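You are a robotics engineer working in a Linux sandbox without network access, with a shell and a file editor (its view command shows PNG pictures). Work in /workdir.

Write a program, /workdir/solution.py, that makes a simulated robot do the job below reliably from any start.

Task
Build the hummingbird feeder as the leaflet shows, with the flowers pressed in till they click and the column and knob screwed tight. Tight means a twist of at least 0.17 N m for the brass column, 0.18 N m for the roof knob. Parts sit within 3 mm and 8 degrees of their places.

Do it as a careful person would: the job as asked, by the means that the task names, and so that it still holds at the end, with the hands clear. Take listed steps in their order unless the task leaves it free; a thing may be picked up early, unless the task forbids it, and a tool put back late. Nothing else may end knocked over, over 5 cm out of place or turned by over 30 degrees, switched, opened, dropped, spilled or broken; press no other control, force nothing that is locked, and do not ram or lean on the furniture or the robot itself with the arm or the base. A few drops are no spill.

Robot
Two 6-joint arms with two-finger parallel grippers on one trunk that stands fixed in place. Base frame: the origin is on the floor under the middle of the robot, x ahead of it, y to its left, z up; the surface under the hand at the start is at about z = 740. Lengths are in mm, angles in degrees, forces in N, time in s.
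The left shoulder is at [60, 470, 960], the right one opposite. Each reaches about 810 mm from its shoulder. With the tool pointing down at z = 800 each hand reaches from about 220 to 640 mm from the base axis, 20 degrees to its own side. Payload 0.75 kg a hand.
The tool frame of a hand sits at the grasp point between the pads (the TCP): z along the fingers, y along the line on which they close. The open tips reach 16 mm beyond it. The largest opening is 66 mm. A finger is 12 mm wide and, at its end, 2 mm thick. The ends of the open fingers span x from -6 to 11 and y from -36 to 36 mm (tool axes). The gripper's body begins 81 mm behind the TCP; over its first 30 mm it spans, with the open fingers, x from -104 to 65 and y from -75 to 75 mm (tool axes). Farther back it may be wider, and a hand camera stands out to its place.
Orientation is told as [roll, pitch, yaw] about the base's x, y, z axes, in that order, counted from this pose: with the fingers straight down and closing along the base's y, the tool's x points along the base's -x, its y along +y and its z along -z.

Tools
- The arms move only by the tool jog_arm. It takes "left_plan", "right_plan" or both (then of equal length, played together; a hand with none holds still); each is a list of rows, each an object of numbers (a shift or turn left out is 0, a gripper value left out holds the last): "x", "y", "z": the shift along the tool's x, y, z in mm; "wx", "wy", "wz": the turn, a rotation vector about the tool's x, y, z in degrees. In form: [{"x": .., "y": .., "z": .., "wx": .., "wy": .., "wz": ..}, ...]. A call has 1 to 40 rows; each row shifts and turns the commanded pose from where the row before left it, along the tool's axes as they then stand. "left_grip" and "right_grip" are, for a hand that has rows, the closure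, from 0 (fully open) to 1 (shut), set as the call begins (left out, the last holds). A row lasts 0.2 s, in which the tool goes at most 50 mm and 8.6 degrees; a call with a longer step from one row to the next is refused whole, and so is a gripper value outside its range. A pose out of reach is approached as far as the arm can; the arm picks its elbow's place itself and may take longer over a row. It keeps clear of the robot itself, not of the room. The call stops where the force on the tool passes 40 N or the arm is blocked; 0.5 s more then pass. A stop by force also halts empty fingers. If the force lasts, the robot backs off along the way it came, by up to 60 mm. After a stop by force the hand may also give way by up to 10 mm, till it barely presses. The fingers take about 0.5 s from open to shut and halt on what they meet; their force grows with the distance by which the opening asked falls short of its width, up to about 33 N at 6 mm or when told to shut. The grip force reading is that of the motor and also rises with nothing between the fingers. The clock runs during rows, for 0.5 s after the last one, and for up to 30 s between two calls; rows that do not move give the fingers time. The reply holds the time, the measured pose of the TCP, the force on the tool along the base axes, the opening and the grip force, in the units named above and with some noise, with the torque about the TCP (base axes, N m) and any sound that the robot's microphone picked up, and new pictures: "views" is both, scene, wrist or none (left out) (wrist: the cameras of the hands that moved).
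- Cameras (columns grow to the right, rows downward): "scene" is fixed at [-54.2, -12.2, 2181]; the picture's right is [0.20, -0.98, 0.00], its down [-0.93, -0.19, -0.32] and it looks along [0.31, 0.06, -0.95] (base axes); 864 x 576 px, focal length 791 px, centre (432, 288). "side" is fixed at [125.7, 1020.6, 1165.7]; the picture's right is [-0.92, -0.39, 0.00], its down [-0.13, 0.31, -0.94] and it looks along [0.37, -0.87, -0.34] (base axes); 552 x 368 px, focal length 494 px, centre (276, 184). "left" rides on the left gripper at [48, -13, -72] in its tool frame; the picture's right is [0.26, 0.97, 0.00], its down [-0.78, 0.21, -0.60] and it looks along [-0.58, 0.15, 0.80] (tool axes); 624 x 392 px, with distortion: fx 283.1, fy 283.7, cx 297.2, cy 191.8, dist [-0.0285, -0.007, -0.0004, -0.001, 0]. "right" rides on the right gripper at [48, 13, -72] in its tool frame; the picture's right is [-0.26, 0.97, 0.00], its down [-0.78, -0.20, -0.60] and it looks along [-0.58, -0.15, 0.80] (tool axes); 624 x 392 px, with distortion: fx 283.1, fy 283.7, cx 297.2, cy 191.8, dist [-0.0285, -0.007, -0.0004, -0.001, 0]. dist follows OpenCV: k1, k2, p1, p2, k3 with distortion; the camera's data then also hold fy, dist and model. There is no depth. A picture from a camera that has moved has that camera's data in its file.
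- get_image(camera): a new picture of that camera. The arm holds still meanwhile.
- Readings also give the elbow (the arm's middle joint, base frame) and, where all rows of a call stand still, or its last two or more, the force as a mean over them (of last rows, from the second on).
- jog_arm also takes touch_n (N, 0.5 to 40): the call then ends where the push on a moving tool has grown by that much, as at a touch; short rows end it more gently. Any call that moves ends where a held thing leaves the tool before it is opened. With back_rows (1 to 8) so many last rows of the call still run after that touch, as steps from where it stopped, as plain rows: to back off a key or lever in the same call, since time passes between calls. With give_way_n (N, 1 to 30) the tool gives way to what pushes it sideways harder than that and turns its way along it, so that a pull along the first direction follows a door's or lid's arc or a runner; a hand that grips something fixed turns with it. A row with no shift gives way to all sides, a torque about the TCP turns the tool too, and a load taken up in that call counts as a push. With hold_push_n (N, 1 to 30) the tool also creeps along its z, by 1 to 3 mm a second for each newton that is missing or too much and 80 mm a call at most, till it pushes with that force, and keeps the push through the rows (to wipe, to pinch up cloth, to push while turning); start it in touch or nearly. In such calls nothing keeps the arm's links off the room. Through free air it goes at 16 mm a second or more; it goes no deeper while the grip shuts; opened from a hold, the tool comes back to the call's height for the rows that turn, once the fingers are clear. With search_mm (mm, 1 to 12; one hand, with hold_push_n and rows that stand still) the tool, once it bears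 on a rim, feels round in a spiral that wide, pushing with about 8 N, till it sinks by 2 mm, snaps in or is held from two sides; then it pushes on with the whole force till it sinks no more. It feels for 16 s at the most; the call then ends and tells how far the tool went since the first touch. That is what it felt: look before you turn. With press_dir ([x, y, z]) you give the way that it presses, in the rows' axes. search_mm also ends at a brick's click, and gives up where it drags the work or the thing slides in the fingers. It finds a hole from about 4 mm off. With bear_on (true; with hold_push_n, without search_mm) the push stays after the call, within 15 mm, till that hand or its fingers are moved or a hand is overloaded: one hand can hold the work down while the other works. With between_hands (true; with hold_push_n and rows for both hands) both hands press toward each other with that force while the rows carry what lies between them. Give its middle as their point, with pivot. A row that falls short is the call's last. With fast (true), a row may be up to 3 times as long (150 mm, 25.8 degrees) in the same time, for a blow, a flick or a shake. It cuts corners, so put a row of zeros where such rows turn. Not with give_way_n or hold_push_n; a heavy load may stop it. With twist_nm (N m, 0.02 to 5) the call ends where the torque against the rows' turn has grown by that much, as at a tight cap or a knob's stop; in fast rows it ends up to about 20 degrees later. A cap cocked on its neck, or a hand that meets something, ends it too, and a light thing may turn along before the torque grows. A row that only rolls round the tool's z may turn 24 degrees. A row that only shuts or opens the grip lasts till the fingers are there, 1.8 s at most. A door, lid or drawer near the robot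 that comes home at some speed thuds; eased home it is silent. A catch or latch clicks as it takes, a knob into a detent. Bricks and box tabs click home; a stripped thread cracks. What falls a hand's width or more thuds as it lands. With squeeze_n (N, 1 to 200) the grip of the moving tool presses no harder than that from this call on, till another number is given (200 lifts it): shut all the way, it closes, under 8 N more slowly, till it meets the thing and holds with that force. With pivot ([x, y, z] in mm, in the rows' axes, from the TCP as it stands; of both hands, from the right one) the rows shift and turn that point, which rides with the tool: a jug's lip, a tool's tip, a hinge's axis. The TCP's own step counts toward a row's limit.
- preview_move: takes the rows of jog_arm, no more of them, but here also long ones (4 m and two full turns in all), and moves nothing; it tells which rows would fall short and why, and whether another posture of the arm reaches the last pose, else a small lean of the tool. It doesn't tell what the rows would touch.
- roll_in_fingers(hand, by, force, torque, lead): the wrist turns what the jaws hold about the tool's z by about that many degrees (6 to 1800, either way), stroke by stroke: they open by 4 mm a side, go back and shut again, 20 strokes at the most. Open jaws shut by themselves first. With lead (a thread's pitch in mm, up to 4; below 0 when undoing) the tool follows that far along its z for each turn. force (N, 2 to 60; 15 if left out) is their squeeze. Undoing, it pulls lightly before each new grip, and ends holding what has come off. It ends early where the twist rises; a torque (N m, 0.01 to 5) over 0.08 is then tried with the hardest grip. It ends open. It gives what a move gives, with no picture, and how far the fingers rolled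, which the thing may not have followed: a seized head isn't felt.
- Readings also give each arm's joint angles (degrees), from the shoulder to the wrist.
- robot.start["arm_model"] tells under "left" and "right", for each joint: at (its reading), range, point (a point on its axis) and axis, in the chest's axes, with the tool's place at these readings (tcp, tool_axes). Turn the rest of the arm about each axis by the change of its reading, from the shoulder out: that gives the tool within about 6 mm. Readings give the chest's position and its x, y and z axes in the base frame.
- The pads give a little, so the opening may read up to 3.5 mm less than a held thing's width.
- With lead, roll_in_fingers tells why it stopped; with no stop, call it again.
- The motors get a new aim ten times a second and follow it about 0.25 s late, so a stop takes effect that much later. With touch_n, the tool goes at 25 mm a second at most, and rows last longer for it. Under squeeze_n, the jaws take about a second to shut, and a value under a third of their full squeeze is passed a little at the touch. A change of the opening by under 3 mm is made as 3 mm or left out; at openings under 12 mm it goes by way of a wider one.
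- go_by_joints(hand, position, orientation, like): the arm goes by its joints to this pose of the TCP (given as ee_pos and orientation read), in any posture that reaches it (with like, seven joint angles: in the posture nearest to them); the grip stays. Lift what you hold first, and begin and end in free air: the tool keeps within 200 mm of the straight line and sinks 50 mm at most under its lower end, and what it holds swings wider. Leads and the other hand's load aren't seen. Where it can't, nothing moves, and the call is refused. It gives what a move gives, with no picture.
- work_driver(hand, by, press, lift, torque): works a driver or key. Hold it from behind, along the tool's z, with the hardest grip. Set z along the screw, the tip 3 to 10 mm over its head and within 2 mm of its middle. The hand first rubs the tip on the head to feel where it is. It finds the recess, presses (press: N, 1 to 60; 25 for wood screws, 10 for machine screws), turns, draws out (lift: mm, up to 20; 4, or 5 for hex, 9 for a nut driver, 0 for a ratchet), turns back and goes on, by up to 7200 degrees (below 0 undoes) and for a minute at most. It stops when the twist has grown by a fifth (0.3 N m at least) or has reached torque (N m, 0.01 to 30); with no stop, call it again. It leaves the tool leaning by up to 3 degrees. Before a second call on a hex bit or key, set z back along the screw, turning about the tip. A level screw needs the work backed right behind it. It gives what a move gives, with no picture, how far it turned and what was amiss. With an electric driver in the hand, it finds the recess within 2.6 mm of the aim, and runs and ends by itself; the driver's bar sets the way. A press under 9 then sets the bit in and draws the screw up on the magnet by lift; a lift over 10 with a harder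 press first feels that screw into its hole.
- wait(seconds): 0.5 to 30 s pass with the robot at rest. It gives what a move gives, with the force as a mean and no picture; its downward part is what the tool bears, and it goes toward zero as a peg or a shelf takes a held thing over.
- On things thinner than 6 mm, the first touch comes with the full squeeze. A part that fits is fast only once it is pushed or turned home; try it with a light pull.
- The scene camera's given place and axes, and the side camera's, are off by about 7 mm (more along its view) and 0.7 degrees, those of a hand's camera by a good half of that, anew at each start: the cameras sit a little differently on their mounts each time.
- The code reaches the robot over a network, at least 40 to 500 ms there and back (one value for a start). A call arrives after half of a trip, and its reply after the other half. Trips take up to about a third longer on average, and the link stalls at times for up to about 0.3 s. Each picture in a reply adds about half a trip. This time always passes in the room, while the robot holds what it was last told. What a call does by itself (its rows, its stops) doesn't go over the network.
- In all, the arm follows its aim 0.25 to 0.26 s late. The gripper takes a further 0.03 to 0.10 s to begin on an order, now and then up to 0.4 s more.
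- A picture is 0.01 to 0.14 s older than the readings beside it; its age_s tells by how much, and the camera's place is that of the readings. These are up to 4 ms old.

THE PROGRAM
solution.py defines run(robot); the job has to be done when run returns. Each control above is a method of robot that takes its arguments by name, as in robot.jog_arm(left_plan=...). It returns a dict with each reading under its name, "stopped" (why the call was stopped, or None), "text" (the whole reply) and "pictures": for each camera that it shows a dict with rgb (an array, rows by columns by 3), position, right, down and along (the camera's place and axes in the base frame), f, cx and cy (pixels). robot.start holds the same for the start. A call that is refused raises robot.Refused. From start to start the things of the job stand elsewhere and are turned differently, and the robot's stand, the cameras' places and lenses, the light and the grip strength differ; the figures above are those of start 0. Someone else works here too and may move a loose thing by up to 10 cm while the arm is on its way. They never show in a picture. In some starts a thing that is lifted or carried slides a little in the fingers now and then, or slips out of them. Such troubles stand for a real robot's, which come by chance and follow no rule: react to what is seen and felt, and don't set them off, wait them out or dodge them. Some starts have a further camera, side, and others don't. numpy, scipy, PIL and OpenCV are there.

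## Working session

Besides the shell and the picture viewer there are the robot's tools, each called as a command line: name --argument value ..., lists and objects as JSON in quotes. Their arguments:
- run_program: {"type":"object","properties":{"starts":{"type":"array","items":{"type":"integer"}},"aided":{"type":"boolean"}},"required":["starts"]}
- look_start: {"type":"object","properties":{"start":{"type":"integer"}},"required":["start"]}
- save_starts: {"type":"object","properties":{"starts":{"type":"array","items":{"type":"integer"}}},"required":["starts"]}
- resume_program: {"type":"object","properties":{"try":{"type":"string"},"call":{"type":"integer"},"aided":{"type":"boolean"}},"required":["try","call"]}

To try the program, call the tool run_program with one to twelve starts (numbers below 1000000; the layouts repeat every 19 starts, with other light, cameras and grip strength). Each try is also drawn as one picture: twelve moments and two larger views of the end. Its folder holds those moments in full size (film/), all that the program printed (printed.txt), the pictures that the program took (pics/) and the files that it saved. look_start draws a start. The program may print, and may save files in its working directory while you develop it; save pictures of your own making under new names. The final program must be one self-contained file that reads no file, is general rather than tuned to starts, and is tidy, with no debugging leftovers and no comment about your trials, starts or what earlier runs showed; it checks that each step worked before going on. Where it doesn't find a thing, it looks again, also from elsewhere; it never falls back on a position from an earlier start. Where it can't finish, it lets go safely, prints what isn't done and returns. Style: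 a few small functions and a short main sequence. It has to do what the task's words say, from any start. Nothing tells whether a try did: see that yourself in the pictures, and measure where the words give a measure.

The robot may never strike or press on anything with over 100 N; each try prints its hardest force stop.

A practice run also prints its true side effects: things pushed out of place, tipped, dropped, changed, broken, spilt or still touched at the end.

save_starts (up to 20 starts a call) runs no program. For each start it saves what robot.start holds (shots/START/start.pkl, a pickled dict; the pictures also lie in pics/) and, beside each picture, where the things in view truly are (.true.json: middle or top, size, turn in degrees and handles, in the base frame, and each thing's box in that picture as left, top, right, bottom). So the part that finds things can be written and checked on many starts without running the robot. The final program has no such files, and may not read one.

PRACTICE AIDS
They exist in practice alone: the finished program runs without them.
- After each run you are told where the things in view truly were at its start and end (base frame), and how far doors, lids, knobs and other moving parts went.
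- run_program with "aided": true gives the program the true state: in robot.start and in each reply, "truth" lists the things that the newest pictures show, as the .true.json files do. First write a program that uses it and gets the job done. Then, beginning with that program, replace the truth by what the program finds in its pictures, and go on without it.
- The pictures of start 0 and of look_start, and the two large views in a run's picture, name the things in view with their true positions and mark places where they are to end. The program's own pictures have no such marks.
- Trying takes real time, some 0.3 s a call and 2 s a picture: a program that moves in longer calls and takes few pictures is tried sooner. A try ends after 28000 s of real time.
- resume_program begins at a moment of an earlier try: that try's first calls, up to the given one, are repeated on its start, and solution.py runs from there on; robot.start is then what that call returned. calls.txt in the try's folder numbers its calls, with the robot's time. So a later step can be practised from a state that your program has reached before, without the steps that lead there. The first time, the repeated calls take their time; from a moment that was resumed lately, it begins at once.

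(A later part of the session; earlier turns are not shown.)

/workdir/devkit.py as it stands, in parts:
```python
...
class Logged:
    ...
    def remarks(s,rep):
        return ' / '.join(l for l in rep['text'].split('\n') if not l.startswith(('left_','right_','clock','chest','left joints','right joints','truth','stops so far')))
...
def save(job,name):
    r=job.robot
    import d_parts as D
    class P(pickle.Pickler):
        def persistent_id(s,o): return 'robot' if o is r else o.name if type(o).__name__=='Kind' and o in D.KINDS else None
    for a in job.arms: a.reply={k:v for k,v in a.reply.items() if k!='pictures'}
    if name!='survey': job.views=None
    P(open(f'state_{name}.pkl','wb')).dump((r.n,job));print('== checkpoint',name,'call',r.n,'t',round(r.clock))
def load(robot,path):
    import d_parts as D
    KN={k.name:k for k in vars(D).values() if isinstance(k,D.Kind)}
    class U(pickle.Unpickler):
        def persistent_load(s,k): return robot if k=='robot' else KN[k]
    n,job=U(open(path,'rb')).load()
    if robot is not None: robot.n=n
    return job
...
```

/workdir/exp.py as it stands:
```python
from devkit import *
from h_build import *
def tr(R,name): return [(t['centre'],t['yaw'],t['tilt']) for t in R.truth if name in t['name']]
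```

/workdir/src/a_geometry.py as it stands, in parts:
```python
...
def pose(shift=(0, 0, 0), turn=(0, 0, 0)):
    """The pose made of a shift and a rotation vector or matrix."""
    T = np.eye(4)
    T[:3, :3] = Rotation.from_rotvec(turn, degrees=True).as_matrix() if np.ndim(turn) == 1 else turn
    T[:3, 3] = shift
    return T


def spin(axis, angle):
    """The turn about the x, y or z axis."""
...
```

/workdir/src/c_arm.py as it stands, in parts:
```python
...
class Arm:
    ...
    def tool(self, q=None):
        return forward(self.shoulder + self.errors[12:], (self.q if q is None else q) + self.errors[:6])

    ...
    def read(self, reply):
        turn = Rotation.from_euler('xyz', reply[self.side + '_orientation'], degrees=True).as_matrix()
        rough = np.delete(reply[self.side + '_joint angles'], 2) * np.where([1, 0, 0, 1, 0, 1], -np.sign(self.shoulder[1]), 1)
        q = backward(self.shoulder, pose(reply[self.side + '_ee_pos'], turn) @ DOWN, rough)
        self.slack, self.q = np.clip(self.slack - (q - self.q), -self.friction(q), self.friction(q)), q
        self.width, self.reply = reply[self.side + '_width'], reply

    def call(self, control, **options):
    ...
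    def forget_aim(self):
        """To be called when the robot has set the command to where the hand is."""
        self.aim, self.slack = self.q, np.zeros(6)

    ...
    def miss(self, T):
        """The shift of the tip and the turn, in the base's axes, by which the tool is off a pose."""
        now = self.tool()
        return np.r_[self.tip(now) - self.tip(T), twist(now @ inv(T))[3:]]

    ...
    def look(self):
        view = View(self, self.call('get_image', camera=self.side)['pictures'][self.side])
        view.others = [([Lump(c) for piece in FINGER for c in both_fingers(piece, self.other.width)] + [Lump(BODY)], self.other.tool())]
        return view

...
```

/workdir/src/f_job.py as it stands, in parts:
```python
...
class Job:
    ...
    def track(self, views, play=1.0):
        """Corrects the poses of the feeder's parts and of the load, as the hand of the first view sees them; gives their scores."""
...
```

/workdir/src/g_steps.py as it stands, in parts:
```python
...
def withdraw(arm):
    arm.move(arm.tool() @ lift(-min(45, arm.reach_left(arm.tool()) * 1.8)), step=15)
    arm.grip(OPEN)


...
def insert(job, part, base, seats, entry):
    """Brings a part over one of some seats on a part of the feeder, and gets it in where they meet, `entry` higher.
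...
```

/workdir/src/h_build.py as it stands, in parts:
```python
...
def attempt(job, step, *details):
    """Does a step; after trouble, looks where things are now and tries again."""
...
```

run_program --starts '[0,7,11]' --aided true

```text
start 0: the program ran to its end; ended at 1380 s after 608 calls; force stops 0; side effects: none; picture: runs/032_start0/film.png
truly, at the start (base frame, mm): feeder foot middle [535.0, 43.0, 824.0], turned -90.0 degrees; ant moat middle [390.0, 308.0, 757.0], turned -125.0 degrees; bamboo spacer middle [503.0, 305.0, 757.0], turned 70.0 degrees; perch ring middle [500.0, 472.0, 750.0], turned 92.0 degrees; nectar basin middle [546.0, 194.0, 754.0], turned -86.0 degrees; feeder cover middle [549.0, -109.0, 750.0], turned -86.0 degrees; feeder roof middle [538.0, -267.0, 757.0], turned -90.0 degrees; feeder flower middle [363.0, -202.0, 753.0], turned 90.0 degrees; feeder flower middle [428.0, 136.0, 753.0], turned 38.0 degrees; feeder flower middle [327.0, -88.0, 753.0], turned -63.0 degrees; feeder flower middle [404.0, 34.0, 753.0], turned -102.0 degrees; brass column middle [346.0, -154.0, 751.0], turned -180.0 degrees; roof knob middle [436.0, -325.0, 763.0], turned 165.0 degrees; shaft cap middle [435.0, -441.0, 758.0], turned -90.0 degrees; crab trap leaflet middle [731.0, -157.0, 873.0], turned 90.0 degrees
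truly, at the end (base frame, mm): feeder foot middle [397.0, 70.0, 824.0], turned -134.0 degrees; ant moat middle [397.0, 70.0, 775.0], turned 134.0 degrees; bamboo spacer middle [397.0, 69.0, 809.0], turned 82.0 degrees; perch ring middle [397.0, 70.0, 836.0], turned 45.0 degrees; nectar basin middle [397.0, 70.0, 860.0], turned -134.0 degrees; feeder cover middle [397.0, 71.0, 884.0], turned -44.0 degrees; feeder roof middle [538.0, -267.0, 757.0], turned -90.0 degrees; feeder flower middle [428.0, 41.0, 880.0], turned -29.0 degrees; feeder flower middle [366.0, 101.0, 880.0], turned 76.0 degrees; feeder flower middle [427.0, 101.0, 880.0], turned -119.0 degrees; feeder flower middle [367.0, 40.0, 880.0], turned -93.0 degrees; brass column middle [397.0, 70.0, 941.0], turned 153.0 degrees; roof knob middle [436.0, -325.0, 763.0], turned 165.0 degrees; shaft cap middle [435.0, -441.0, 758.0], turned -90.0 degrees; steel thumb nut middle [435.0, -511.0, 757.0], turned -90.0 degrees; little crank middle [500.0, -529.0, 781.0], turned -90.0 degrees
22 -0.19  1.09  0.33] yaws [ 0.   0.   0.   0.3  0.  -0.3] z 0.3 [0.47 0.   0.   0.61 0.63 0.48 0.45]
   peck [0.4 1.  0.8] [ 0.5  1.1 -0.3] [ 0.8  1.3 -0.6] [ 1.   1.5 -1.4] [0.9, -1.5, 8.3]
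   peck [-1.2 -0.6 -4.9] [-4.9, -3.1, 1.8]
   press [ 0.04 -0.52 -4.7 ] [-3.4, -2.1, 3.7]
   press [-0.04 -0.31 -5.03] [2.5, 0.7, 4.7]
   press [ 0.13 -0.51 -5.81] [-0.8, -1.4, 9.4]
   press [-0.46 -0.78 -6.39] [2.4, 1.8, 11.3]
   press [-0.53 -0.8  -7.48] [2.8, 1.0, 14.6]
   press [-0.35 -0.79 -7.67] [-4.5, -3.3, 18.4]
   press [-0.33 -0.71 -7.76] [-4.1, -3.8, 20.4]
   press [-0.39 -0.59 -8.  ] [5.7, 4.4, 25.9]
   press [ 0.18 -1.48 -9.12] [5.8, 4.2, 27.2]
  track [ 0.48 -0.47  0.89  0.01 -0.25  0.44] other [ 0.01 -0.47 -0.61] hold  yaws [-0.   0.   0.   0.5  0.   0.2] z -0.1 [0.54 0.   0.   0.63 0.38 0.44]
== checkpoint f3 call 544 t 1204
  plan column right tilt -70 final [400.  65. 909.] cost 22 here 3
  seen [-1.29 -0.66  1.37 -0.1   1.1  -0.24] 0.69 0.29
  gripped 24.1 [-0.2  -0.41  0.02]
  jog: right heard: thud / stopped in row 7 (right hand): the held thing left the tool; the commanded pose is now the measured one
Trying again: the right hand was stopped: stopped in row 7 (right hand): the held thing left the tool; the commanded pose is now the measured one
TROUBLE at call 556
  found feeder [399.88  63.76 740.19] -91.0 0.61
  track [ 1.21 -1.14 -0.11 -0.09 -0.21 -0.02] other [-1.13  1.96 -0.12] hold  yaws [-0.   0.   0.   0.   0.  -0.1] z 0.4 [0.65 0.6  0.   0.77 0.29 0.63]
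  found column [ 372.62 -114.48  752.7 ] 93 0.73
  plan column right tilt 55 final [401.  63. 907.] cost 40 here 25
  seen [-0.9   0.68 -1.66  0.48  0.31 -0.25] 0.79 0.6
  gripped 24.1 [ 0.36  1.73 -0.27]
  hold [ 1.28 -0.35 -1.1  -0.12  0.99  0.59] 0.6 0.6 24.1
  track [-0.57 -0.2   0.06  0.2  -0.26 -0.23] other [0.3  0.6  0.62] hold [-0.83  0.28  0.46  0.42 -0.12  0.44] yaws [ 0.   0.   0.  -0.4  0.   0. ] z 0.1 [0.44 0.   0.   0.51 0.24 0.45 0.62]
   peck [-0.6  0.3 -3. ] [-1.1  0.1 -8.2] [-1.9, 1.3, -0.5]
  lowered 1 [-0.34  0.7   1.25 -0.    0.13 -0.13] [7.7, 7.8, -1.3]
  track [ 0.13  0.41  0.16  0.02 -0.29  0.09] other [ 1.03 -1.6  -0.53] hold  yaws [ 0.   0.   0.   0.3  0.   0.4 -0.5] z 0.5 [0.   0.   0.   0.56 0.28 0.44 0.7 ]
== checkpoint col call 601 t 1359
  track [ 0.61 -0.12 -0.79  0.17 -0.16  0.14] other [0. 0. 0.] hold  yaws [ 0.   0.   0.   0.   0.   0.3 -0.1] z -0.1 [0.   0.   0.   0.34 0.   0.42 0.7 ]
== checkpoint scr call 608 t 1379
[([397.0, 70.0, 941.0], 153.0, 0)]

start 7: the program crashed; ended at 446 s after 157 calls; force stops 0; side effects: none; picture: runs/032_start7/film.png
truly, at the start (base frame, mm): feeder foot middle [445.0, 58.0, 824.0], turned -97.0 degrees; ant moat middle [323.0, 246.0, 757.0], turned 138.0 degrees; bamboo spacer middle [294.0, 4.0, 757.0], turned 87.0 degrees; perch ring middle [481.0, 375.0, 750.0], turned -93.0 degrees; nectar basin middle [481.0, 212.0, 754.0], turned -88.0 degrees; feeder cover middle [474.0, -97.0, 750.0], turned -84.0 degrees; feeder roof middle [488.0, -267.0, 757.0], turned -90.0 degrees; feeder flower middle [412.0, -373.0, 753.0], turned -111.0 degrees; feeder flower middle [341.0, 130.0, 753.0], turned -51.0 degrees; feeder flower middle [293.0, -332.0, 753.0], turned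 60.0 degrees; feeder flower middle [331.0, 57.0, 753.0], turned -155.0 degrees; brass column middle [312.0, -232.0, 752.0], turned 163.0 degrees; roof knob middle [492.0, -375.0, 755.0], turned 178.0 degrees; shaft cap middle [385.0, -441.0, 758.0], turned -90.0 degrees; steel thumb nut middle [385.0, -511.0, 757.0], turned -90.0 degrees; little crank middle [450.0, -529.0, 781.0], turned -90.0 degrees
truly, at the end (base frame, mm): feeder foot middle [445.0, 58.0, 824.0], turned -97.0 degrees; ant moat middle [323.0, 246.0, 757.0], turned 138.0 degrees; bamboo spacer middle [294.0, 4.0, 757.0], turned 87.0 degrees; perch ring middle [481.0, 375.0, 750.0], turned -93.0 degrees; nectar basin middle [481.0, 212.0, 754.0], turned -88.0 degrees; feeder cover middle [474.0, -97.0, 750.0], turned -84.0 degrees; feeder roof middle [488.0, -267.0, 757.0], turned -90.0 degrees; feeder flower middle [412.0, -373.0, 753.0], turned -111.0 degrees; feeder flower middle [282.0, 86.0, 753.0], turned -55.0 degrees; feeder flower middle [293.0, -332.0, 753.0], turned 60.0 degrees; feeder flower middle [331.0, 57.0, 753.0], turned -155.0 degrees; brass column middle [312.0, -232.0, 752.0], turned 163.0 degrees; roof knob middle [492.0, -375.0, 755.0], turned 178.0 degrees; crab trap leaflet middle [681.0, -157.0, 873.0], turned 90.0 degrees; shaft cap middle [385.0, -441.0, 758.0], turned -90.0 degrees; hummingbird feeder leaflet middle [679.0, 267.0, 873.0], turned -90.0 degrees

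== checkpoint survey call 38 t 109
  site [442.35  57.82] -> [387.94  75.  ] [513. 636.] 49.0 room 117.0
  plan flower left tilt 0 final [327. 360. 740.] cost 0 here 0
  seen [-0.92  0.6   0.11 -0.02  0.04 -0.32] 0.7 0.42
  gripped 0.0 [-0.05  0.03 -0.02]
Trying again: the flower is not in the fingers
TROUBLE at call 48
  found feeder [442.35  57.98 740.  ] 2.0 0.66
  track [ 0.52 -0.92 -0.99  0.07  0.23 -0.15] other [0.11 1.96 0.51] hold  yaws [-0.2] z -0.7 [0.68]
  found flower [280.87  85.91 767.35] 174 0.61
  site [442.87  57.06] -> [387.94  75.  ] [513. 636.] 49.0 room 116.0
Trying again: no way to grasp the flower
TROUBLE at call 69
  found feeder [442.44  58.02 740.05] 2.0 0.64
  track [ 0.34 -1.11 -0.73  0.01  0.25 -0.79] other [0.52 2.21 0.24] hold  yaws [-1.2] z -0.5 [0.66]
  found flower [280.35  87.4  768.3 ] 177 0.64
  site [442.78  56.9 ] -> [387.94  75.  ] [513. 636.] 49.0 room 116.0
Trying again: no way to grasp the flower
TROUBLE at call 91
  found feeder [442.5   57.83 740.  ] -1.0 0.65
  track [ 0.25 -0.81 -1.21  0.09  0.21 -0.14] other [0.68 1.93 0.84] hold  yaws [-0.2] z -0.8 [0.68]
  found flower [280.31  89.56 766.48] 172 0.64
  site [442.75  57.02] -> [387.94  75.  ] [513. 636.] 49.0 room 116.0
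Trying again: no way to grasp the flower
TROUBLE at call 113
  found feeder [442.35  57.92 739.98] 0.0 0.64
  track [ 0.27 -0.69 -1.18  0.1   0.22 -0.24] other [0.63 1.9  0.56] hold  yaws [-0.4] z -0.8 [0.66]
  found flower [280.41  86.48 768.4 ] 177 0.62
  site [442.62  57.22] -> [387.94  75.  ] [513. 636.] 49.0 room 116.0
Trying again: no way to grasp the flower
TROUBLE at call 135
  found feeder [442.46  58.1  740.  ] 1.0 0.66
  track [ 0.33 -0.77 -0.86  0.07  0.23 -0.2 ] other [0.43 1.89 0.19] hold  yaws [-0.3] z -0.6 [0.68]
  found flower [280.55  86.95 768.29] 177 0.65
  site [442.79  57.33] -> [387.94  75.  ] [513. 636.] 49.0 room 116.0
Trying again: no way to grasp the flower
TROUBLE at call 157
Traceback (most recent call last):
  File "solution.py", line 6, in run
    attempt(job,place_foot);save(job,'site');print(job.foot.pose[:3,3],tr(R,'foot'))
    ~~~~~~~^^^^^^^^^^^^^^^^
  File "/workdir/src/h_build.py", line 105, in attempt
    raise Trouble('a step keeps going wrong')
a_geometry.Trouble: a step keeps going wrong

start 11: the program ran to its end; ended at 782 s after 442 calls; force stops 0; side effects: none; picture: runs/032_start11/film.png
truly, at the start (base frame, mm): feeder foot middle [478.0, -79.0, 824.0], turned -68.0 degrees; ant moat middle [330.0, 67.0, 757.0], turned -163.0 degrees; bamboo spacer middle [296.0, -264.0, 757.0], turned 80.0 degrees; perch ring middle [422.0, 325.0, 750.0], turned -36.0 degrees; nectar basin middle [474.0, 122.0, 754.0], turned 171.0 degrees; feeder cover middle [480.0, -240.0, 750.0], turned -89.0 degrees; feeder roof middle [496.0, -405.0, 757.0], turned -88.0 degrees; feeder flower middle [389.0, -472.0, 761.0], turned 139.0 degrees; feeder flower middle [345.0, -104.0, 753.0], turned 13.0 degrees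; feeder flower middle [306.0, -162.0, 753.0], turned 38.0 degrees; feeder flower middle [303.0, -486.0, 753.0], turned 27.0 degrees; brass column middle [415.0, -518.0, 751.0], turned 73.0 degrees; roof knob middle [313.0, -322.0, 755.0], turned -179.0 degrees; hummingbird feeder leaflet middle [679.0, 117.0, 873.0], turned -90.0 degrees; shaft cap middle [385.0, -591.0, 758.0], turned -90.0 degrees; crab trap leaflet middle [681.0, -307.0, 873.0], turned 90.0 degrees
truly, at the end (base frame, mm): feeder foot middle [413.0, -74.0, 824.0], turned -46.0 degrees; ant moat middle [413.0, -73.0, 775.0], turned -136.0 degrees; bamboo spacer middle [411.0, -75.0, 809.0], turned -42.0 degrees; perch ring middle [413.0, -74.0, 836.0], turned -46.0 degrees; nectar basin middle [413.0, -74.0, 860.0], turned 134.0 degrees; feeder cover middle [413.0, -73.0, 884.0], turned -46.0 degrees; feeder roof middle [496.0, -405.0, 757.0], turned -88.0 degrees; feeder flower middle [382.0, -103.0, 880.0], turned -132.0 degrees; feeder flower middle [383.0, -42.0, 880.0], turned -62.0 degrees; feeder flower middle [444.0, -44.0, 880.0], turned -15.0 degrees; feeder flower middle [443.0, -104.0, 880.0], turned 137.0 degrees; brass column middle [413.0, -74.0, 941.0], turned 179.0 degrees; roof knob middle [313.0, -322.0, 755.0], turned -179.0 degrees; hummingbird feeder leaflet middle [679.0, 117.0, 873.0], turned -90.0 degrees; steering oar middle [570.0, 566.0, 782.0], turned -90.0 degrees; crab trap leaflet middle [681.0, -307.0, 873.0], turned 90.0 degrees
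 press [-0.67 -0.24 -4.46] [4.3, 6.5, 9.3]
   press [-0.73 -0.32 -4.79] [0.5, 2.6, 10.9]
   press [-0.94 -0.21 -5.29] [2.2, 3.3, 14.9]
   press [-1.2   0.12 -5.71] [4.1, 5.8, 18.0]
   press [-1.63  0.17 -6.  ] [4.3, 6.7, 20.6]
   press [-2.25  0.11 -6.19] [0.4, 2.7, 20.4]
   press [-1.77  0.32 -7.3 ] [4.0, 7.2, 25.2]
  track [ 0.2   0.39 -0.54  0.05 -0.12 -0.95] other [ 1.25 -1.02  0.6 ] hold  yaws [ 0.  -0.3  0.   0.3  0.  -1.5] z 0.4 [0.54 0.5  0.   0.67 0.55 0.58]
== checkpoint f2 call 371 t 655
  plan flower right tilt 0 final [ 444. -103.  875.] cost 0 here 0
  seen [ 0.55  0.71  0.68 -0.14  0.12  1.95] 0.61 0.81
  gripped 27.0 [ 0.19  0.27 -0.26]
  hold [-0.56 -0.37  1.19 -0.32  3.33  0.34] 0.47 0.47 27.0
  track [-0.32  0.03 -0.87 -0.06 -0.1  -0.23] other [1.74 0.01 0.59] hold [ 0.04  0.35  0.24 -0.12 -2.41  0.04] yaws [-0.   0.   0.   0.3  0.  -0.6] z 0.2 [0.53 0.   0.   0.66 0.31 0.57 0.58]
   peck [-0.9 -1.4 -3.4] [-1.4 -1.4 -6.7] [-0.9, 1.0, 1.7]
   press [-0.61 -0.85 -3.3 ] [-0.1, -0.6, 1.4]
   press [ 0.15 -0.89 -4.  ] [4.6, 3.6, 13.3]
   press [ 0.14 -1.09 -4.1 ] [-1.5, -2.9, 10.6]
   press [ 0.14 -1.35 -4.28] [1.5, -0.4, 15.3]
   press [ 0.34 -1.28 -4.7 ] [1.1, 0.7, 18.8]
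   press [ 0.24 -1.44 -4.88] [4.2, 4.1, 22.2]
   press [ 0.43 -1.58 -5.2 ] [2.5, 2.6, 24.3]
   press [-0.03 -1.17 -6.02] [5.4, 5.5, 29.5]
  track [-0.27  0.18 -0.87 -0.06  0.12 -0.06] other [ 1.2  -0.24  0.93] hold  yaws [ 0.   0.   0.   0.5  0.  -0.6] z 0.2 [0.46 0.   0.   0.62 0.34 0.54]
== checkpoint f3 call 405 t 715
  plan column right tilt 70 final [412. -74. 907.] cost 15 here 1
  seen [-0.13  0.83 -0.27  0.02  0.1   0.39] 0.67 0.7
  gripped 23.9 [ 0.52 -0.64 -0.61]
  hold [ 0.86  0.45  3.39 -0.15  0.7  -0.57] 0.59 0.67 23.9
  track [-0.61  2.29 -0.54 -0.16 -0.07 -0.24] other [ 0.38 -2.49  0.67] hold [-0.76 -0.94 -0.28 -0.6   0.45  0.08] yaws [ 0.   0.   0.   0.2  0.  -0.6] z 0.2 [0.5  0.   0.   0.72 0.34 0.57 0.68]
   peck [-1.   0.7 -0.7] [-0.7 -0.5 -4. ] [-0.7 -0.4 -4.9] [3.9, 2.6, 2.6]
  lowered 1 [-0.07  0.21  0.24  0.12 -0.16  0.01] [5.1, 5.4, 1.8]
  track [-1.14 -0.91  0.51  0.07 -0.09  0.26] other [ 1.89 -1.24 -0.44] hold  yaws [ 0.   0.   0.   0.1  0.  -0.6  1. ] z -0.1 [0.05 0.   0.   0.67 0.35 0.55 0.68]
== checkpoint col call 434 t 763
  track [-0.14 -0.24 -0.1  -0.06 -0.05 -0.31] other [0. 0. 0.] hold  yaws [ 0.   0.   0.   0.   0.  -0.2 -0.3] z 0.2 [0.   0.   0.   0.33 0.   0.56 0.55]
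== checkpoint scr call 442 t 782
[([413.0, -74.0, 941.0], 179.0, 0)]
```

```bash
cd /workdir; python3 - <<'E'
import glob,cv2,numpy as np
fs=[f for f in sorted(glob.glob('runs/032_start7/pics/*.png')) if 'left' in f or 'right' in f]
fs=fs[-4:]
ims=[cv2.imread(f) for f in fs]
cv2.imwrite('v/a.png',np.vstack([np.hstack(ims[:2]),np.hstack(ims[2:])]))
E
cat > solution.py <<'E'
import sys
sys.path.insert(0,'/workdir')
from exp import *
def run(robot):
    R=Logged(robot);job=load(R,'/workdir/runs/032_start11/state_scr.pkl')
    for a in job.arms: a.read(robot.start)
    a=job.arms[1];T=a.tool()
    for k in range(9):
        r=a.call('roll_in_fingers',hand='right',by=360,force=15,torque=.25,lead=1.25)
        print(k,round(R.clock),a.miss(T).round(1),a.width,r['right_moment'],R.remarks(r)[:330]);a.look();print('    ',tr(R,'column'),tr(R,'foot'),tr(R,'cover'))
        if 'tight' in r['text'] or r['stopped']: break
E
```

```text
(no output)
```

View /workdir/v/a.png

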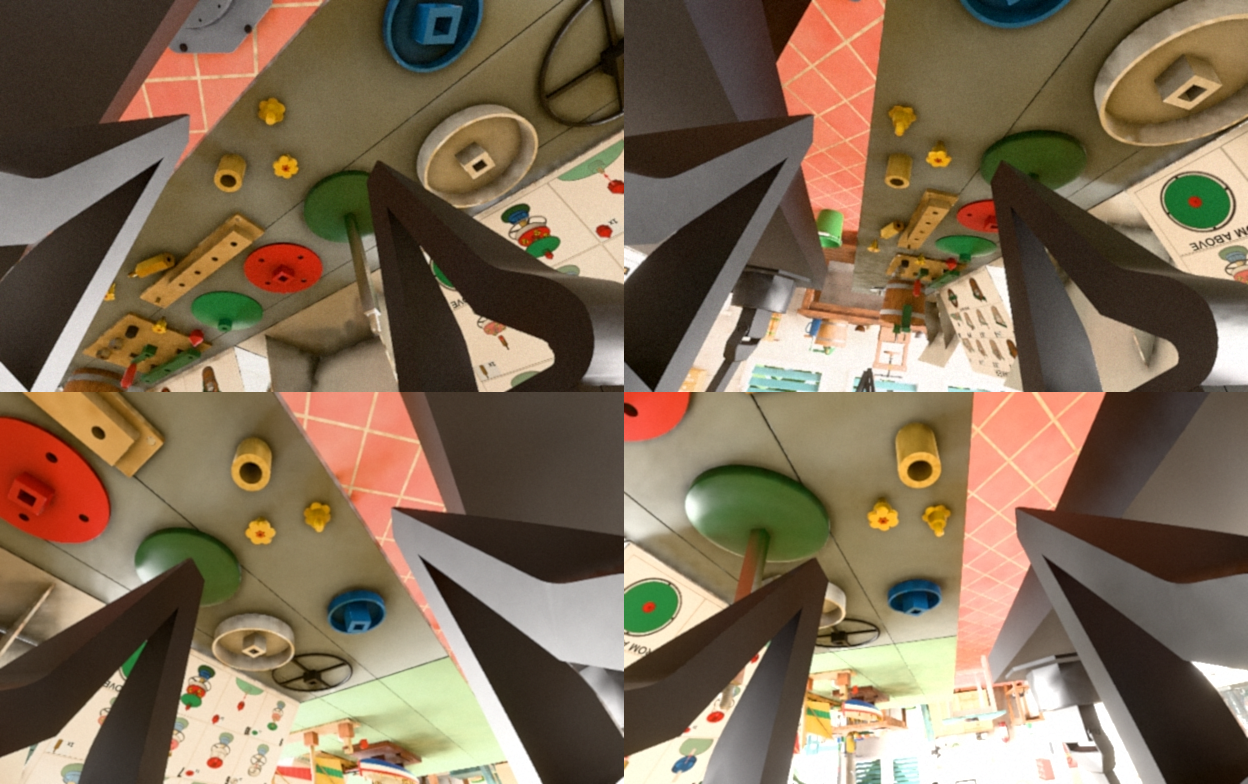

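resume_program --try "032_start11" --call 442 --aided true

```text
start 11: the program ran to its end; ended at 977 s after 10 calls; force stops 0; side effects: none; picture: runs/033_start11/film.png
truly, at the start (base frame, mm): feeder foot middle [478.0, -79.0, 824.0], turned -68.0 degrees; ant moat middle [330.0, 67.0, 757.0], turned -163.0 degrees; bamboo spacer middle [296.0, -264.0, 757.0], turned 80.0 degrees; perch ring middle [422.0, 325.0, 750.0], turned -36.0 degrees; nectar basin middle [474.0, 122.0, 754.0], turned 171.0 degrees; feeder cover middle [480.0, -240.0, 750.0], turned -89.0 degrees; feeder roof middle [496.0, -405.0, 757.0], turned -88.0 degrees; feeder flower middle [389.0, -472.0, 761.0], turned 139.0 degrees; feeder flower middle [345.0, -104.0, 753.0], turned 13.0 degrees; feeder flower middle [306.0, -162.0, 753.0], turned 38.0 degrees; feeder flower middle [303.0, -486.0, 753.0], turned 27.0 degrees; brass column middle [415.0, -518.0, 751.0], turned 73.0 degrees; roof knob middle [313.0, -322.0, 755.0], turned -179.0 degrees; hummingbird feeder leaflet middle [679.0, 117.0, 873.0], turned -90.0 degrees; shaft cap middle [385.0, -591.0, 758.0], turned -90.0 degrees; crab trap leaflet middle [681.0, -307.0, 873.0], turned 90.0 degrees
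truly, at the end (base frame, mm): feeder foot middle [413.0, -75.0, 824.0], turned -47.0 degrees; ant moat middle [413.0, -74.0, 775.0], turned -137.0 degrees; bamboo spacer middle [412.0, -75.0, 809.0], turned -43.0 degrees; perch ring middle [413.0, -75.0, 836.0], turned -48.0 degrees; nectar basin middle [413.0, -74.0, 860.0], turned 133.0 degrees; feeder cover middle [413.0, -74.0, 884.0], turned -48.0 degrees; feeder roof middle [496.0, -405.0, 757.0], turned -88.0 degrees; feeder flower middle [381.0, -103.0, 880.0], turned -133.0 degrees; feeder flower middle [384.0, -42.0, 880.0], turned -64.0 degrees; feeder flower middle [445.0, -45.0, 880.0], turned -17.0 degrees; feeder flower middle [442.0, -106.0, 880.0], turned 136.0 degrees; brass column middle [413.0, -75.0, 936.0], turned 169.0 degrees; roof knob middle [313.0, -322.0, 755.0], turned -179.0 degrees; hummingbird feeder leaflet middle [679.0, 117.0, 873.0], turned -90.0 degrees; steering oar middle [570.0, 566.0, 782.0], turned -90.0 degrees; crab trap leaflet middle [681.0, -307.0, 873.0], turned 90.0 degrees
0 827 [ -2.8   1.4  -1.6  -0.3   0.6 -60.1] 58.9 [-0.09, 0.14, 0.05] fingers rolled: 360.0 / strokes: 5
     [([413.0, -74.0, 940.0], -170.0, 0)] [([413.0, -74.0, 824.0], -46.0, 0)] [([413.0, -73.0, 884.0], -46.0, 0)]
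1 857 [  -3.3    6.1   -4.9   -0.7    0.2 -147.3] 37.6 [0.17, -0.1, 0.01] fingers rolled: 360.0 / strokes: 4
     [([413.0, -74.0, 938.0], -165.0, 0)] [([413.0, -74.0, 824.0], -46.0, 0)] [([413.0, -74.0, 884.0], -47.0, 0)]
2 899 [  -1.6    6.3   -0.2   -0.3    0.5 -151.4] 66.1 [-0.15, 0.08, 0.01] fingers rolled: 360.0 / strokes: 3
     [([413.0, -74.0, 937.0], -152.0, 0)] [([413.0, -74.0, 824.0], -46.0, 0)] [([413.0, -74.0, 884.0], -47.0, 0)]
3 961 [  -2.1    5.7   -4.1   -0.5    0.3 -148.3] 34.6 [-0.04, 0.02, -0.01] fingers rolled: 360.0 / strokes: 8
     [([413.0, -74.0, 936.0], -150.0, 0)] [([413.0, -74.0, 824.0], -46.0, 0)] [([413.0, -74.0, 884.0], -47.0, 0)]
4 977 [  -0.8    6.3   -6.3   -0.7    0.1 -176.9] 34.2 [-0.09, -0.01, 0.02] fingers rolled: 44.0 / strokes: 2 / stopped: the twist at the wrist rose to the torque asked for
     [([413.0, -75.0, 936.0], 169.0, 0)] [([413.0, -75.0, 824.0], -47.0, 0)] [([413.0, -74.0, 884.0], -48.0, 0)]
```

```bash
cd /workdir; awk '$1>=39 && $1<=49' runs/032_start7/calls.log | cut -c1-200
cat > solution.py <<'E'
import sys
sys.path.insert(0,'/workdir')
from exp import *
def run(robot):
    R=Logged(robot);job=load(R,'/workdir/runs/032_start11/state_scr.pkl');R.n=452
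    for a in job.arms: a.read(robot.start)
    a=job.arms[1];a.forget_aim();col=job.built[-1];col.level=154;col.pose=col.pose@spin('z',-10)
    withdraw(a);job.track([a.look(),a.other.look()],play=2)
    attempt(job,put_on,ROOF,col,221,192);save(job,'roof')
    attempt(job,put_on,KNOB,col,238,232);save(job,'knob');print(tr(R,'knob'))
    attempt(job,screw_down);save(job,'scr');T=a.tool()
    for k,tq in enumerate((.25,.25,.3,.4,.5,.7,1.)):
        r=a.call('roll_in_fingers',hand='right',by=1800 if k==0 else 90,force=15,torque=tq,lead=1.25)
        print(tq,round(R.clock),a.miss(T).round(1),a.width,r['right_moment'],r['stopped'],R.remarks(r)[:330]);a.look();print('    ',tr(R,'knob'),tr(R,'foot'),tr(R,'roof')[:1])
E
```

```text
39 141.7 jog_arm {'right_plan': 9} | [336.3, -427.3, 1018.1] [-3.4, -1.4, 11.0] [4.4, 0.7, 1.4] [0.04, 0.13, -0.03] 65.9 0.0 | None 
40 145.6 jog_arm {'left_plan': 16, 'left_grip': 0.0} | [337.8, 129.8, 850.5] [-2.9, 1.4, 11.8] [-3.2, 5.2, 0.1] [0.05, -0.03, -0.03] 65.9 0.1 | None 
41 145.6 get_image {'camera': 'left'} | None None None None None None | None taken
42 146.8 jog_arm {'left_plan': 2, 'left_grip': 0.43939393939393945} | [340.7, 126.3, 808.3] [-3.2, 1.0, 12.4] [1.1, -1.3, 1.9] [0.12, 0.15, 0.02] 37.1 0.0 | None 
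43 147.7 jog_arm {'left_plan': 1} | [338.0, 128.6, 803.6] [-2.7, 1.5, 12.3] [1.1, -0.4, 1.9] [0.08, 0.06, -0.04] 37.1 0.1 | None 
44 148.5 jog_arm {'left_plan': 1} | [338.5, 129.9, 803.5] [-2.6, 1.6, 12.3] [1.9, -1.2, -0.4] [-0.15, -0.14, 0.01] 37.1 0.0 | None 
45 149.9 jog_arm {'left_plan': 4} | [338.2, 131.0, 777.5] [-2.4, 1.6, 12.5] [0.6, -0.8, 1.5] [0.14, 0.09, -0.03] 37.1 0.0 | None 
46 150.9 jog_arm {'left_plan': 1} | [338.4, 131.2, 777.4] [-2.3, 1.6, 12.7] [-1.1, 1.4, 0.2] [0.08, 0.0, 0.0] 37.1 0.0 | None 
47 151.7 jog_arm {'left_plan': 1} | [338.8, 131.2, 777.6] [-2.4, 1.7, 12.7] [-2.4, 1.7, -1.3] [-0.14, -0.09, 0.04] 37.1 0.0 | None 
48 152.8 jog_arm {'left_plan': 1, 'left_grip': 1.0} | [339.2, 130.8, 778.0] [-2.5, 1.6, 12.7] [-2.1, 2.2, -1.5] [-0.08, -0.09, 0.03] 0.0 25.8 | None 
49 153.6 jog_arm {'left_plan': 1, 'left_grip': 0.8484848484848485} | [339.7, 130.7, 778.0] [-2.5, 1.6, 12.7] [-1.9, 1.5, -0.9] [-0.08, 0.01, 0.02] 10.1 0.0 | None 
```

resume_program --try "033_start11" --call 452 --aided true

```text
start 11: the program crashed; ended at 1533 s after 275 calls; force stops 1, the hardest at 40 N; side effects: none; picture: runs/034_start11/film.png
truly, at the start (base frame, mm): feeder foot middle [478.0, -79.0, 824.0], turned -68.0 degrees; ant moat middle [330.0, 67.0, 757.0], turned -163.0 degrees; bamboo spacer middle [296.0, -264.0, 757.0], turned 80.0 degrees; perch ring middle [422.0, 325.0, 750.0], turned -36.0 degrees; nectar basin middle [474.0, 122.0, 754.0], turned 171.0 degrees; feeder cover middle [480.0, -240.0, 750.0], turned -89.0 degrees; feeder roof middle [496.0, -405.0, 757.0], turned -88.0 degrees; feeder flower middle [389.0, -472.0, 761.0], turned 139.0 degrees; feeder flower middle [345.0, -104.0, 753.0], turned 13.0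 degrees; feeder flower middle [306.0, -162.0, 753.0], turned 38.0 degrees; feeder flower middle [303.0, -486.0, 753.0], turned 27.0 degrees; brass column middle [415.0, -518.0, 751.0], turned 73.0 degrees; roof knob middle [313.0, -322.0, 755.0], turned -179.0 degrees; hummingbird feeder leaflet middle [679.0, 117.0, 873.0], turned -90.0 degrees; shaft cap middle [385.0, -591.0, 758.0], turned -90.0 degrees; crab trap leaflet middle [681.0, -307.0, 873.0], turned 90.0 degrees
truly, at the end (base frame, mm): feeder foot middle [527.0, -222.0, 815.0], turned -22.0 degrees; ant moat middle [503.0, -180.0, 806.0], turned -149.0 degrees; bamboo spacer middle [518.0, -210.0, 812.0], turned -8.0 degrees; perch ring middle [532.0, -232.0, 817.0], turned -12.0 degrees; nectar basin middle [544.0, -253.0, 822.0], turned 171.0 degrees; feeder cover middle [555.0, -273.0, 827.0], turned -10.0 degrees; feeder roof middle [290.0, -48.0, 757.0], turned -65.0 degrees; feeder flower middle [518.0, -293.0, 816.0], turned -147.0 degrees; feeder flower middle [540.0, -268.0, 867.0], turned -72.0 degrees; feeder flower middle [589.0, -248.0, 836.0], turned 18.0 degrees; feeder flower middle [566.0, -273.0, 785.0], turned 177.0 degrees; brass column middle [580.0, -318.0, 837.0], turned -161.0 degrees; roof knob middle [313.0, -322.0, 755.0], turned -179.0 degrees; steering oar middle [570.0, 566.0, 782.0], turned -90.0 degrees; foresail middle [656.0, 555.0, 837.0], turned -90.0 degrees; masthead cap middle [620.0, 583.0, 757.0], turned -90.0 degrees
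 right hand out of reach, approached as far as the arm can: row 11 (row 11: the arm would meet the robot's body; short by 7.0 mm and 0.0 degrees)
  jog: right stopped in row 18 (right hand): the force on the tool passed its limit at 40 N (the readings are from after the stop); the commanded pose is now the measured one
Trying again: the right hand was stopped: stopped in row 18 (right hand): the force on the tool passed its limit at 40 N (the readings are from after the stop); the commanded pose is now the measured one
TROUBLE at call 667
  hold [ -2.5    0.15  -0.79  -0.39 -25.82  -0.14] 0.24 0.62 23.2
  jog: right right hand out of reach, approached as far as the arm can: row 2 (row 2: joint 2 at its end (1 is at the shoulder); short by 27.0 mm and 8.0 degrees)
  set down [-117.99 -177.36   -0.43   -1.64   -2.45    3.84] [-4.1, -5.1, 2.6]
  found feeder [ 496.99 -203.05  740.  ] 77.0 0.28
  track [-0.13 -0.16 -0.45  0.07  0.03  1.21] other [1.06 0.2  0.33] hold  yaws [-0.   0.   0.   0.2 -0.  -1.2  2.9] z -0.1 [0.07 0.07 0.   0.14 0.14 0.21 0.28]
Trying again: the feeder is not where it was
TROUBLE at call 691
  found feeder [ 544.04 -218.86  739.99] 45.0 0.28
  track [ 0.21 -0.7  -0.81  0.08  0.08  1.32] other [-0.61  0.34 -0.05] hold  yaws [-0.   0.1  0.   0.5  0.   0.6  0.9] z -0.6 [0.09 0.09 0.   0.13 0.09 0.22 0.26]
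Trying again: the feeder is not where it was
TROUBLE at call 703
  found feeder [ 522.15 -226.82  739.99] 117.0 0.29
  track [-0.29  0.17  0.4   0.04  0.03 -0.23] other [ 0.15 -0.64  0.41] hold  yaws [ 0.  -0.   0.  -0.3  0.  -0.1  0. ] z -0.9 [0.07 0.11 0.   0.16 0.1  0.23 0.26]
Trying again: the feeder is not where it was
TROUBLE at call 715
  found feeder [ 519.58 -225.11  739.96] 135.0 0.28
  track [0.28 0.58 0.49 0.04 0.02 0.03] other [-1.16 -0.5  -0.4 ] hold  yaws [-0.  -0.   0.   0.7  0.  -1.2  0.6] z -0.4 [0.11 0.09 0.   0.17 0.14 0.25 0.3 ]
Trying again: the feeder is not where it was
TROUBLE at call 727
Traceback (most recent call last):
  File "solution.py", line 9, in run
    attempt(job,put_on,ROOF,col,221,192);save(job,'roof')
    ~~~~~~~^^^^^^^^^^^^^^^^^^^^^^^^^^^^^
  File "/workdir/src/h_build.py", line 105, in attempt
    raise Trouble('a step keeps going wrong')
a_geometry.Trouble: a step keeps going wrong
```

```bash
cd /workdir; cut -c1-220 runs/034_start11/printed.txt | head -64
```

```text
  track [-0.1   0.19  0.36  0.22 -0.13 -0.52] other [0. 0. 0.] hold  yaws [ 0.   0.   0.   0.   0.  -0.6 -0.2] z -0.8 [0.   0.   0.   0.31 0.   0.47 0.52]
  plan roof right tilt 10 final [412. -76. 940.] cost 2 here 0
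  seen [ 0.23  0.68 -0.1  -0.06  0.2   0.03] 0.77 0.71
  gripped 25.1 [-0.4   0.04 -1.07]
  hold [ 0.44  0.32 -0.31  0.25 -0.26 -0.05] 0.74 0.74 25.1
  track [-0.42  0.   -0.16  0.05  0.03  0.48] other [ 1.11 -0.57 -0.07] hold [-0.21 -0.41 -0.   -0.05 -0.07  0.01] yaws [ 0.   0.   0.  -0.  -0.  -0.6  1.3] z 0.4 [0.   0.   0.   0.53 0.22 0.68 0.74 0.78]
   peck [-0.7 -0.4 -0.6] [-0.5 -0.3 -0.6] [-0.7 -0.3 -0.7] [-0.6 -0.3 -0.7] [5.3, 3.6, 6.8]
   peck [ 0.7  0.2 -0.5] [ 0.7  0.1 -0.5] [ 0.6  0.  -0.5] [ 0.6 -0.1 -0.6] [2.5, 2.6, 6.2]
   peck [2.  0.3 0.6] [ 1.7 -0.  -0.7] [ 1.6 -0.3 -0.7] [ 0.7 -1.1 -0.9] [-2.7, -2.3, 2.1]
   peck [ 0.9 -0.6 -0.8] [ 1.  -0.5 -0.8] [ 0.9 -0.6 -0.8] [ 0.7 -0.7 -0.8] [-0.9, -1.6, 3.0]
   peck [ 0.5 -0.1 -0.8] [ 0.6 -0.1 -0.7] [ 0.3 -0.5 -0.6] [ 0.1 -0.7 -0.6] [6.9, 6.9, 9.8]
   peck [2.1 1.2 2.6] [ 1.4  0.1 -0.8] [ 1.3  0.  -0.8] [ 0.9 -0.4 -0.9] [-3.5, -4.8, 0.7]
   peck [ 1.3 -0.1 -0.8] [ 1.4  0.  -0.8] [ 1.3 -0.1 -0.8] [ 1.3 -0.  -0.8] [5.5, 6.1, 12.9]
  hold [ 0.28  0.2  -0.49  0.02  0.04 -0.  ] 0.76 0.76 25.1
  track [-1.23 -1.15 -0.52  0.1   0.03  0.31] other [1.65 0.5  0.29] hold [-0.28 -0.21  0.42 -0.04 -0.08  0.01] yaws [ 0.   0.   0.  -0.   0.  -0.2  0.7] z 0.3 [0.   0.   0.   0.47 0.   0.69 0.71 0.8 ]
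   peck [ 1.2 -0.5 -0.4] [ 1.3 -0.4 -0.4] [ 1.4 -0.3 -0.5] [ 1.4 -0.3 -0.5] [-0.1, -0.1, 9.8]
   peck [ 0.5 -0.1  0.1] [ 0.7 -0.1 -0. ] [ 0.5 -0.1 -0. ] [ 0.1 -0.8 -0.1] [7.0, 8.3, 6.4]
   peck [0.6 0.1 0.5] [ 1.4  0.6 -0.3] [ 1.5  0.5 -0.4] [ 1.6  0.6 -0.4] [0.3, -0.2, 11.0]
   peck [ 1.5  0.2 -0.2] [ 1.5  0.3 -0.3] [ 1.6  0.3 -0.3] [ 1.6  0.3 -0.3] [2.4, 2.2, 13.1]
   peck [ 0.4  0.1 -0.2] [ 0.1 -0.1 -0.3] [-0.1 -0.3 -0.3] [-0.2 -0.3 -0.3] [1.2, 0.2, 9.3]
   peck [ 1.2  0.7 -0.1] [ 1.   0.6 -0. ] [ 0.2  0.2 -0.2] [ 0.2  0.2 -0.2] [3.6, 4.3, 5.6]
   peck [0.5 0.4 0.4] [ 0.4  0.5 -0.4] [-0.  -0.2 -0.4] [-0.4 -0.8 -0.5] [2.8, 1.7, 12.4]
  hold [ 0.26  0.4  -0.06  0.06  0.05 -0.01] 0.76 0.76 25.1
  track [ 0.24 -1.45 -0.95  0.03  0.14  0.19] other [-0.09  1.23  0.71] hold [-0.2  -0.37 -0.05 -0.01 -0.31  0.  ] yaws [0.  0.  0.  0.  0.  0.2 0.1] z 0.1 [0.   0.   0.   0.46 0.   0.68 0.66 0.69]
   peck [1.  1.2 0.5] [0.9 1.1 0.5] [0.8 0.7 0.5] [0.8 0.8 0.3] [4.7, 4.0, 11.1]
   peck [-0.7 -0.4  0.2] [-0.7 -0.3  0.2] [-0.8 -0.4  0.2] [-0.7 -0.4  0.2] [-0.4, 1.3, 7.9]
   peck [0.6 2.2 1.9] [0.3 1.6 0.3] [0.3 1.6 0.3] [0.1 1.4 0.3] [-1.2, -2.4, 3.3]
   peck [1.5 2.1 2.8] [1.8 1.4 0.7] [1.9 1.4 0.3] [1.8 1.4 0.3] [1.1, 0.5, 10.3]
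   peck [ 0.1 -0.4  0.3] [ 0.  -0.2  0.2] [ 0.1 -0.2  0.2] [ 0.2 -0.1  0.1] [-1.4, -1.6, 10.2]
   peck [1.3 2.  3.4] [1.  2.1 1.3] [0.4 1.6 1.1] [0.5 1.2 0.2] [2.7, 2.3, 7.8]
   peck [-0.4 -0.1  0.3] [-0.1  0.   0.3] [ 0.  -1.   0.3] [-0.  -1.3  0.3] [4.5, 5.3, 5.1]
Trying again: the roof does not go in
TROUBLE at call 652
  hold [ -0.49   0.3    1.52   0.38 -11.86  -0.02] 0.3 0.4 25.1
  jog: right right hand out of reach, approached as far as the arm can: row 11 (row 11: the arm would meet the robot's body; short by 7.0 mm and 0.0 degrees)
  jog: right stopped in row 18 (right hand): the force on the tool passed its limit at 40 N (the readings are from after the stop); the commanded pose is now the measured one
Trying again: the right hand was stopped: stopped in row 18 (right hand): the force on the tool passed its limit at 40 N (the readings are from after the stop); the commanded pose is now the measured one
TROUBLE at call 667
  hold [ -2.5    0.15  -0.79  -0.39 -25.82  -0.14] 0.24 0.62 23.2
  jog: right right hand out of reach, approached as far as the arm can: row 2 (row 2: joint 2 at its end (1 is at the shoulder); short by 27.0 mm and 8.0 degrees)
  set down [-117.99 -177.36   -0.43   -1.64   -2.45    3.84] [-4.1, -5.1, 2.6]
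  found feeder [ 496.99 -203.05  740.  ] 77.0 0.28
  track [-0.13 -0.16 -0.45  0.07  0.03  1.21] other [1.06 0.2  0.33] hold  yaws [-0.   0.   0.   0.2 -0.  -1.2  2.9] z -0.1 [0.07 0.07 0.   0.14 0.14 0.21 0.28]
Trying again: the feeder is not where it was
TROUBLE at call 691
  found feeder [ 544.04 -218.86  739.99] 45.0 0.28
  track [ 0.21 -0.7  -0.81  0.08  0.08  1.32] other [-0.61  0.34 -0.05] hold  yaws [-0.   0.1  0.   0.5  0.   0.6  0.9] z -0.6 [0.09 0.09 0.   0.13 0.09 0.22 0.26]
Trying again: the feeder is not where it was
TROUBLE at call 703
  found feeder [ 522.15 -226.82  739.99] 117.0 0.29
  track [-0.29  0.17  0.4   0.04  0.03 -0.23] other [ 0.15 -0.64  0.41] hold  yaws [ 0.  -0.   0.  -0.3  0.  -0.1  0. ] z -0.9 [0.07 0.11 0.   0.16 0.1  0.23 0.26]
Trying again: the feeder is not where it was
TROUBLE at call 715
  found feeder [ 519.58 -225.11  739.96] 135.0 0.28
  track [0.28 0.58 0.49 0.04 0.02 0.03] other [-1.16 -0.5  -0.4 ] hold  yaws [-0.  -0.   0.   0.7  0.  -1.2  0.6] z -0.4 [0.11 0.09 0.   0.17 0.14 0.25 0.3 ]
Trying again: the feeder is not where it was
TROUBLE at call 727
Traceback (most recent call last):
  File "solution.py", line 9, in run
    attempt(job,put_on,ROOF,col,221,192);save(job,'roof')
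```

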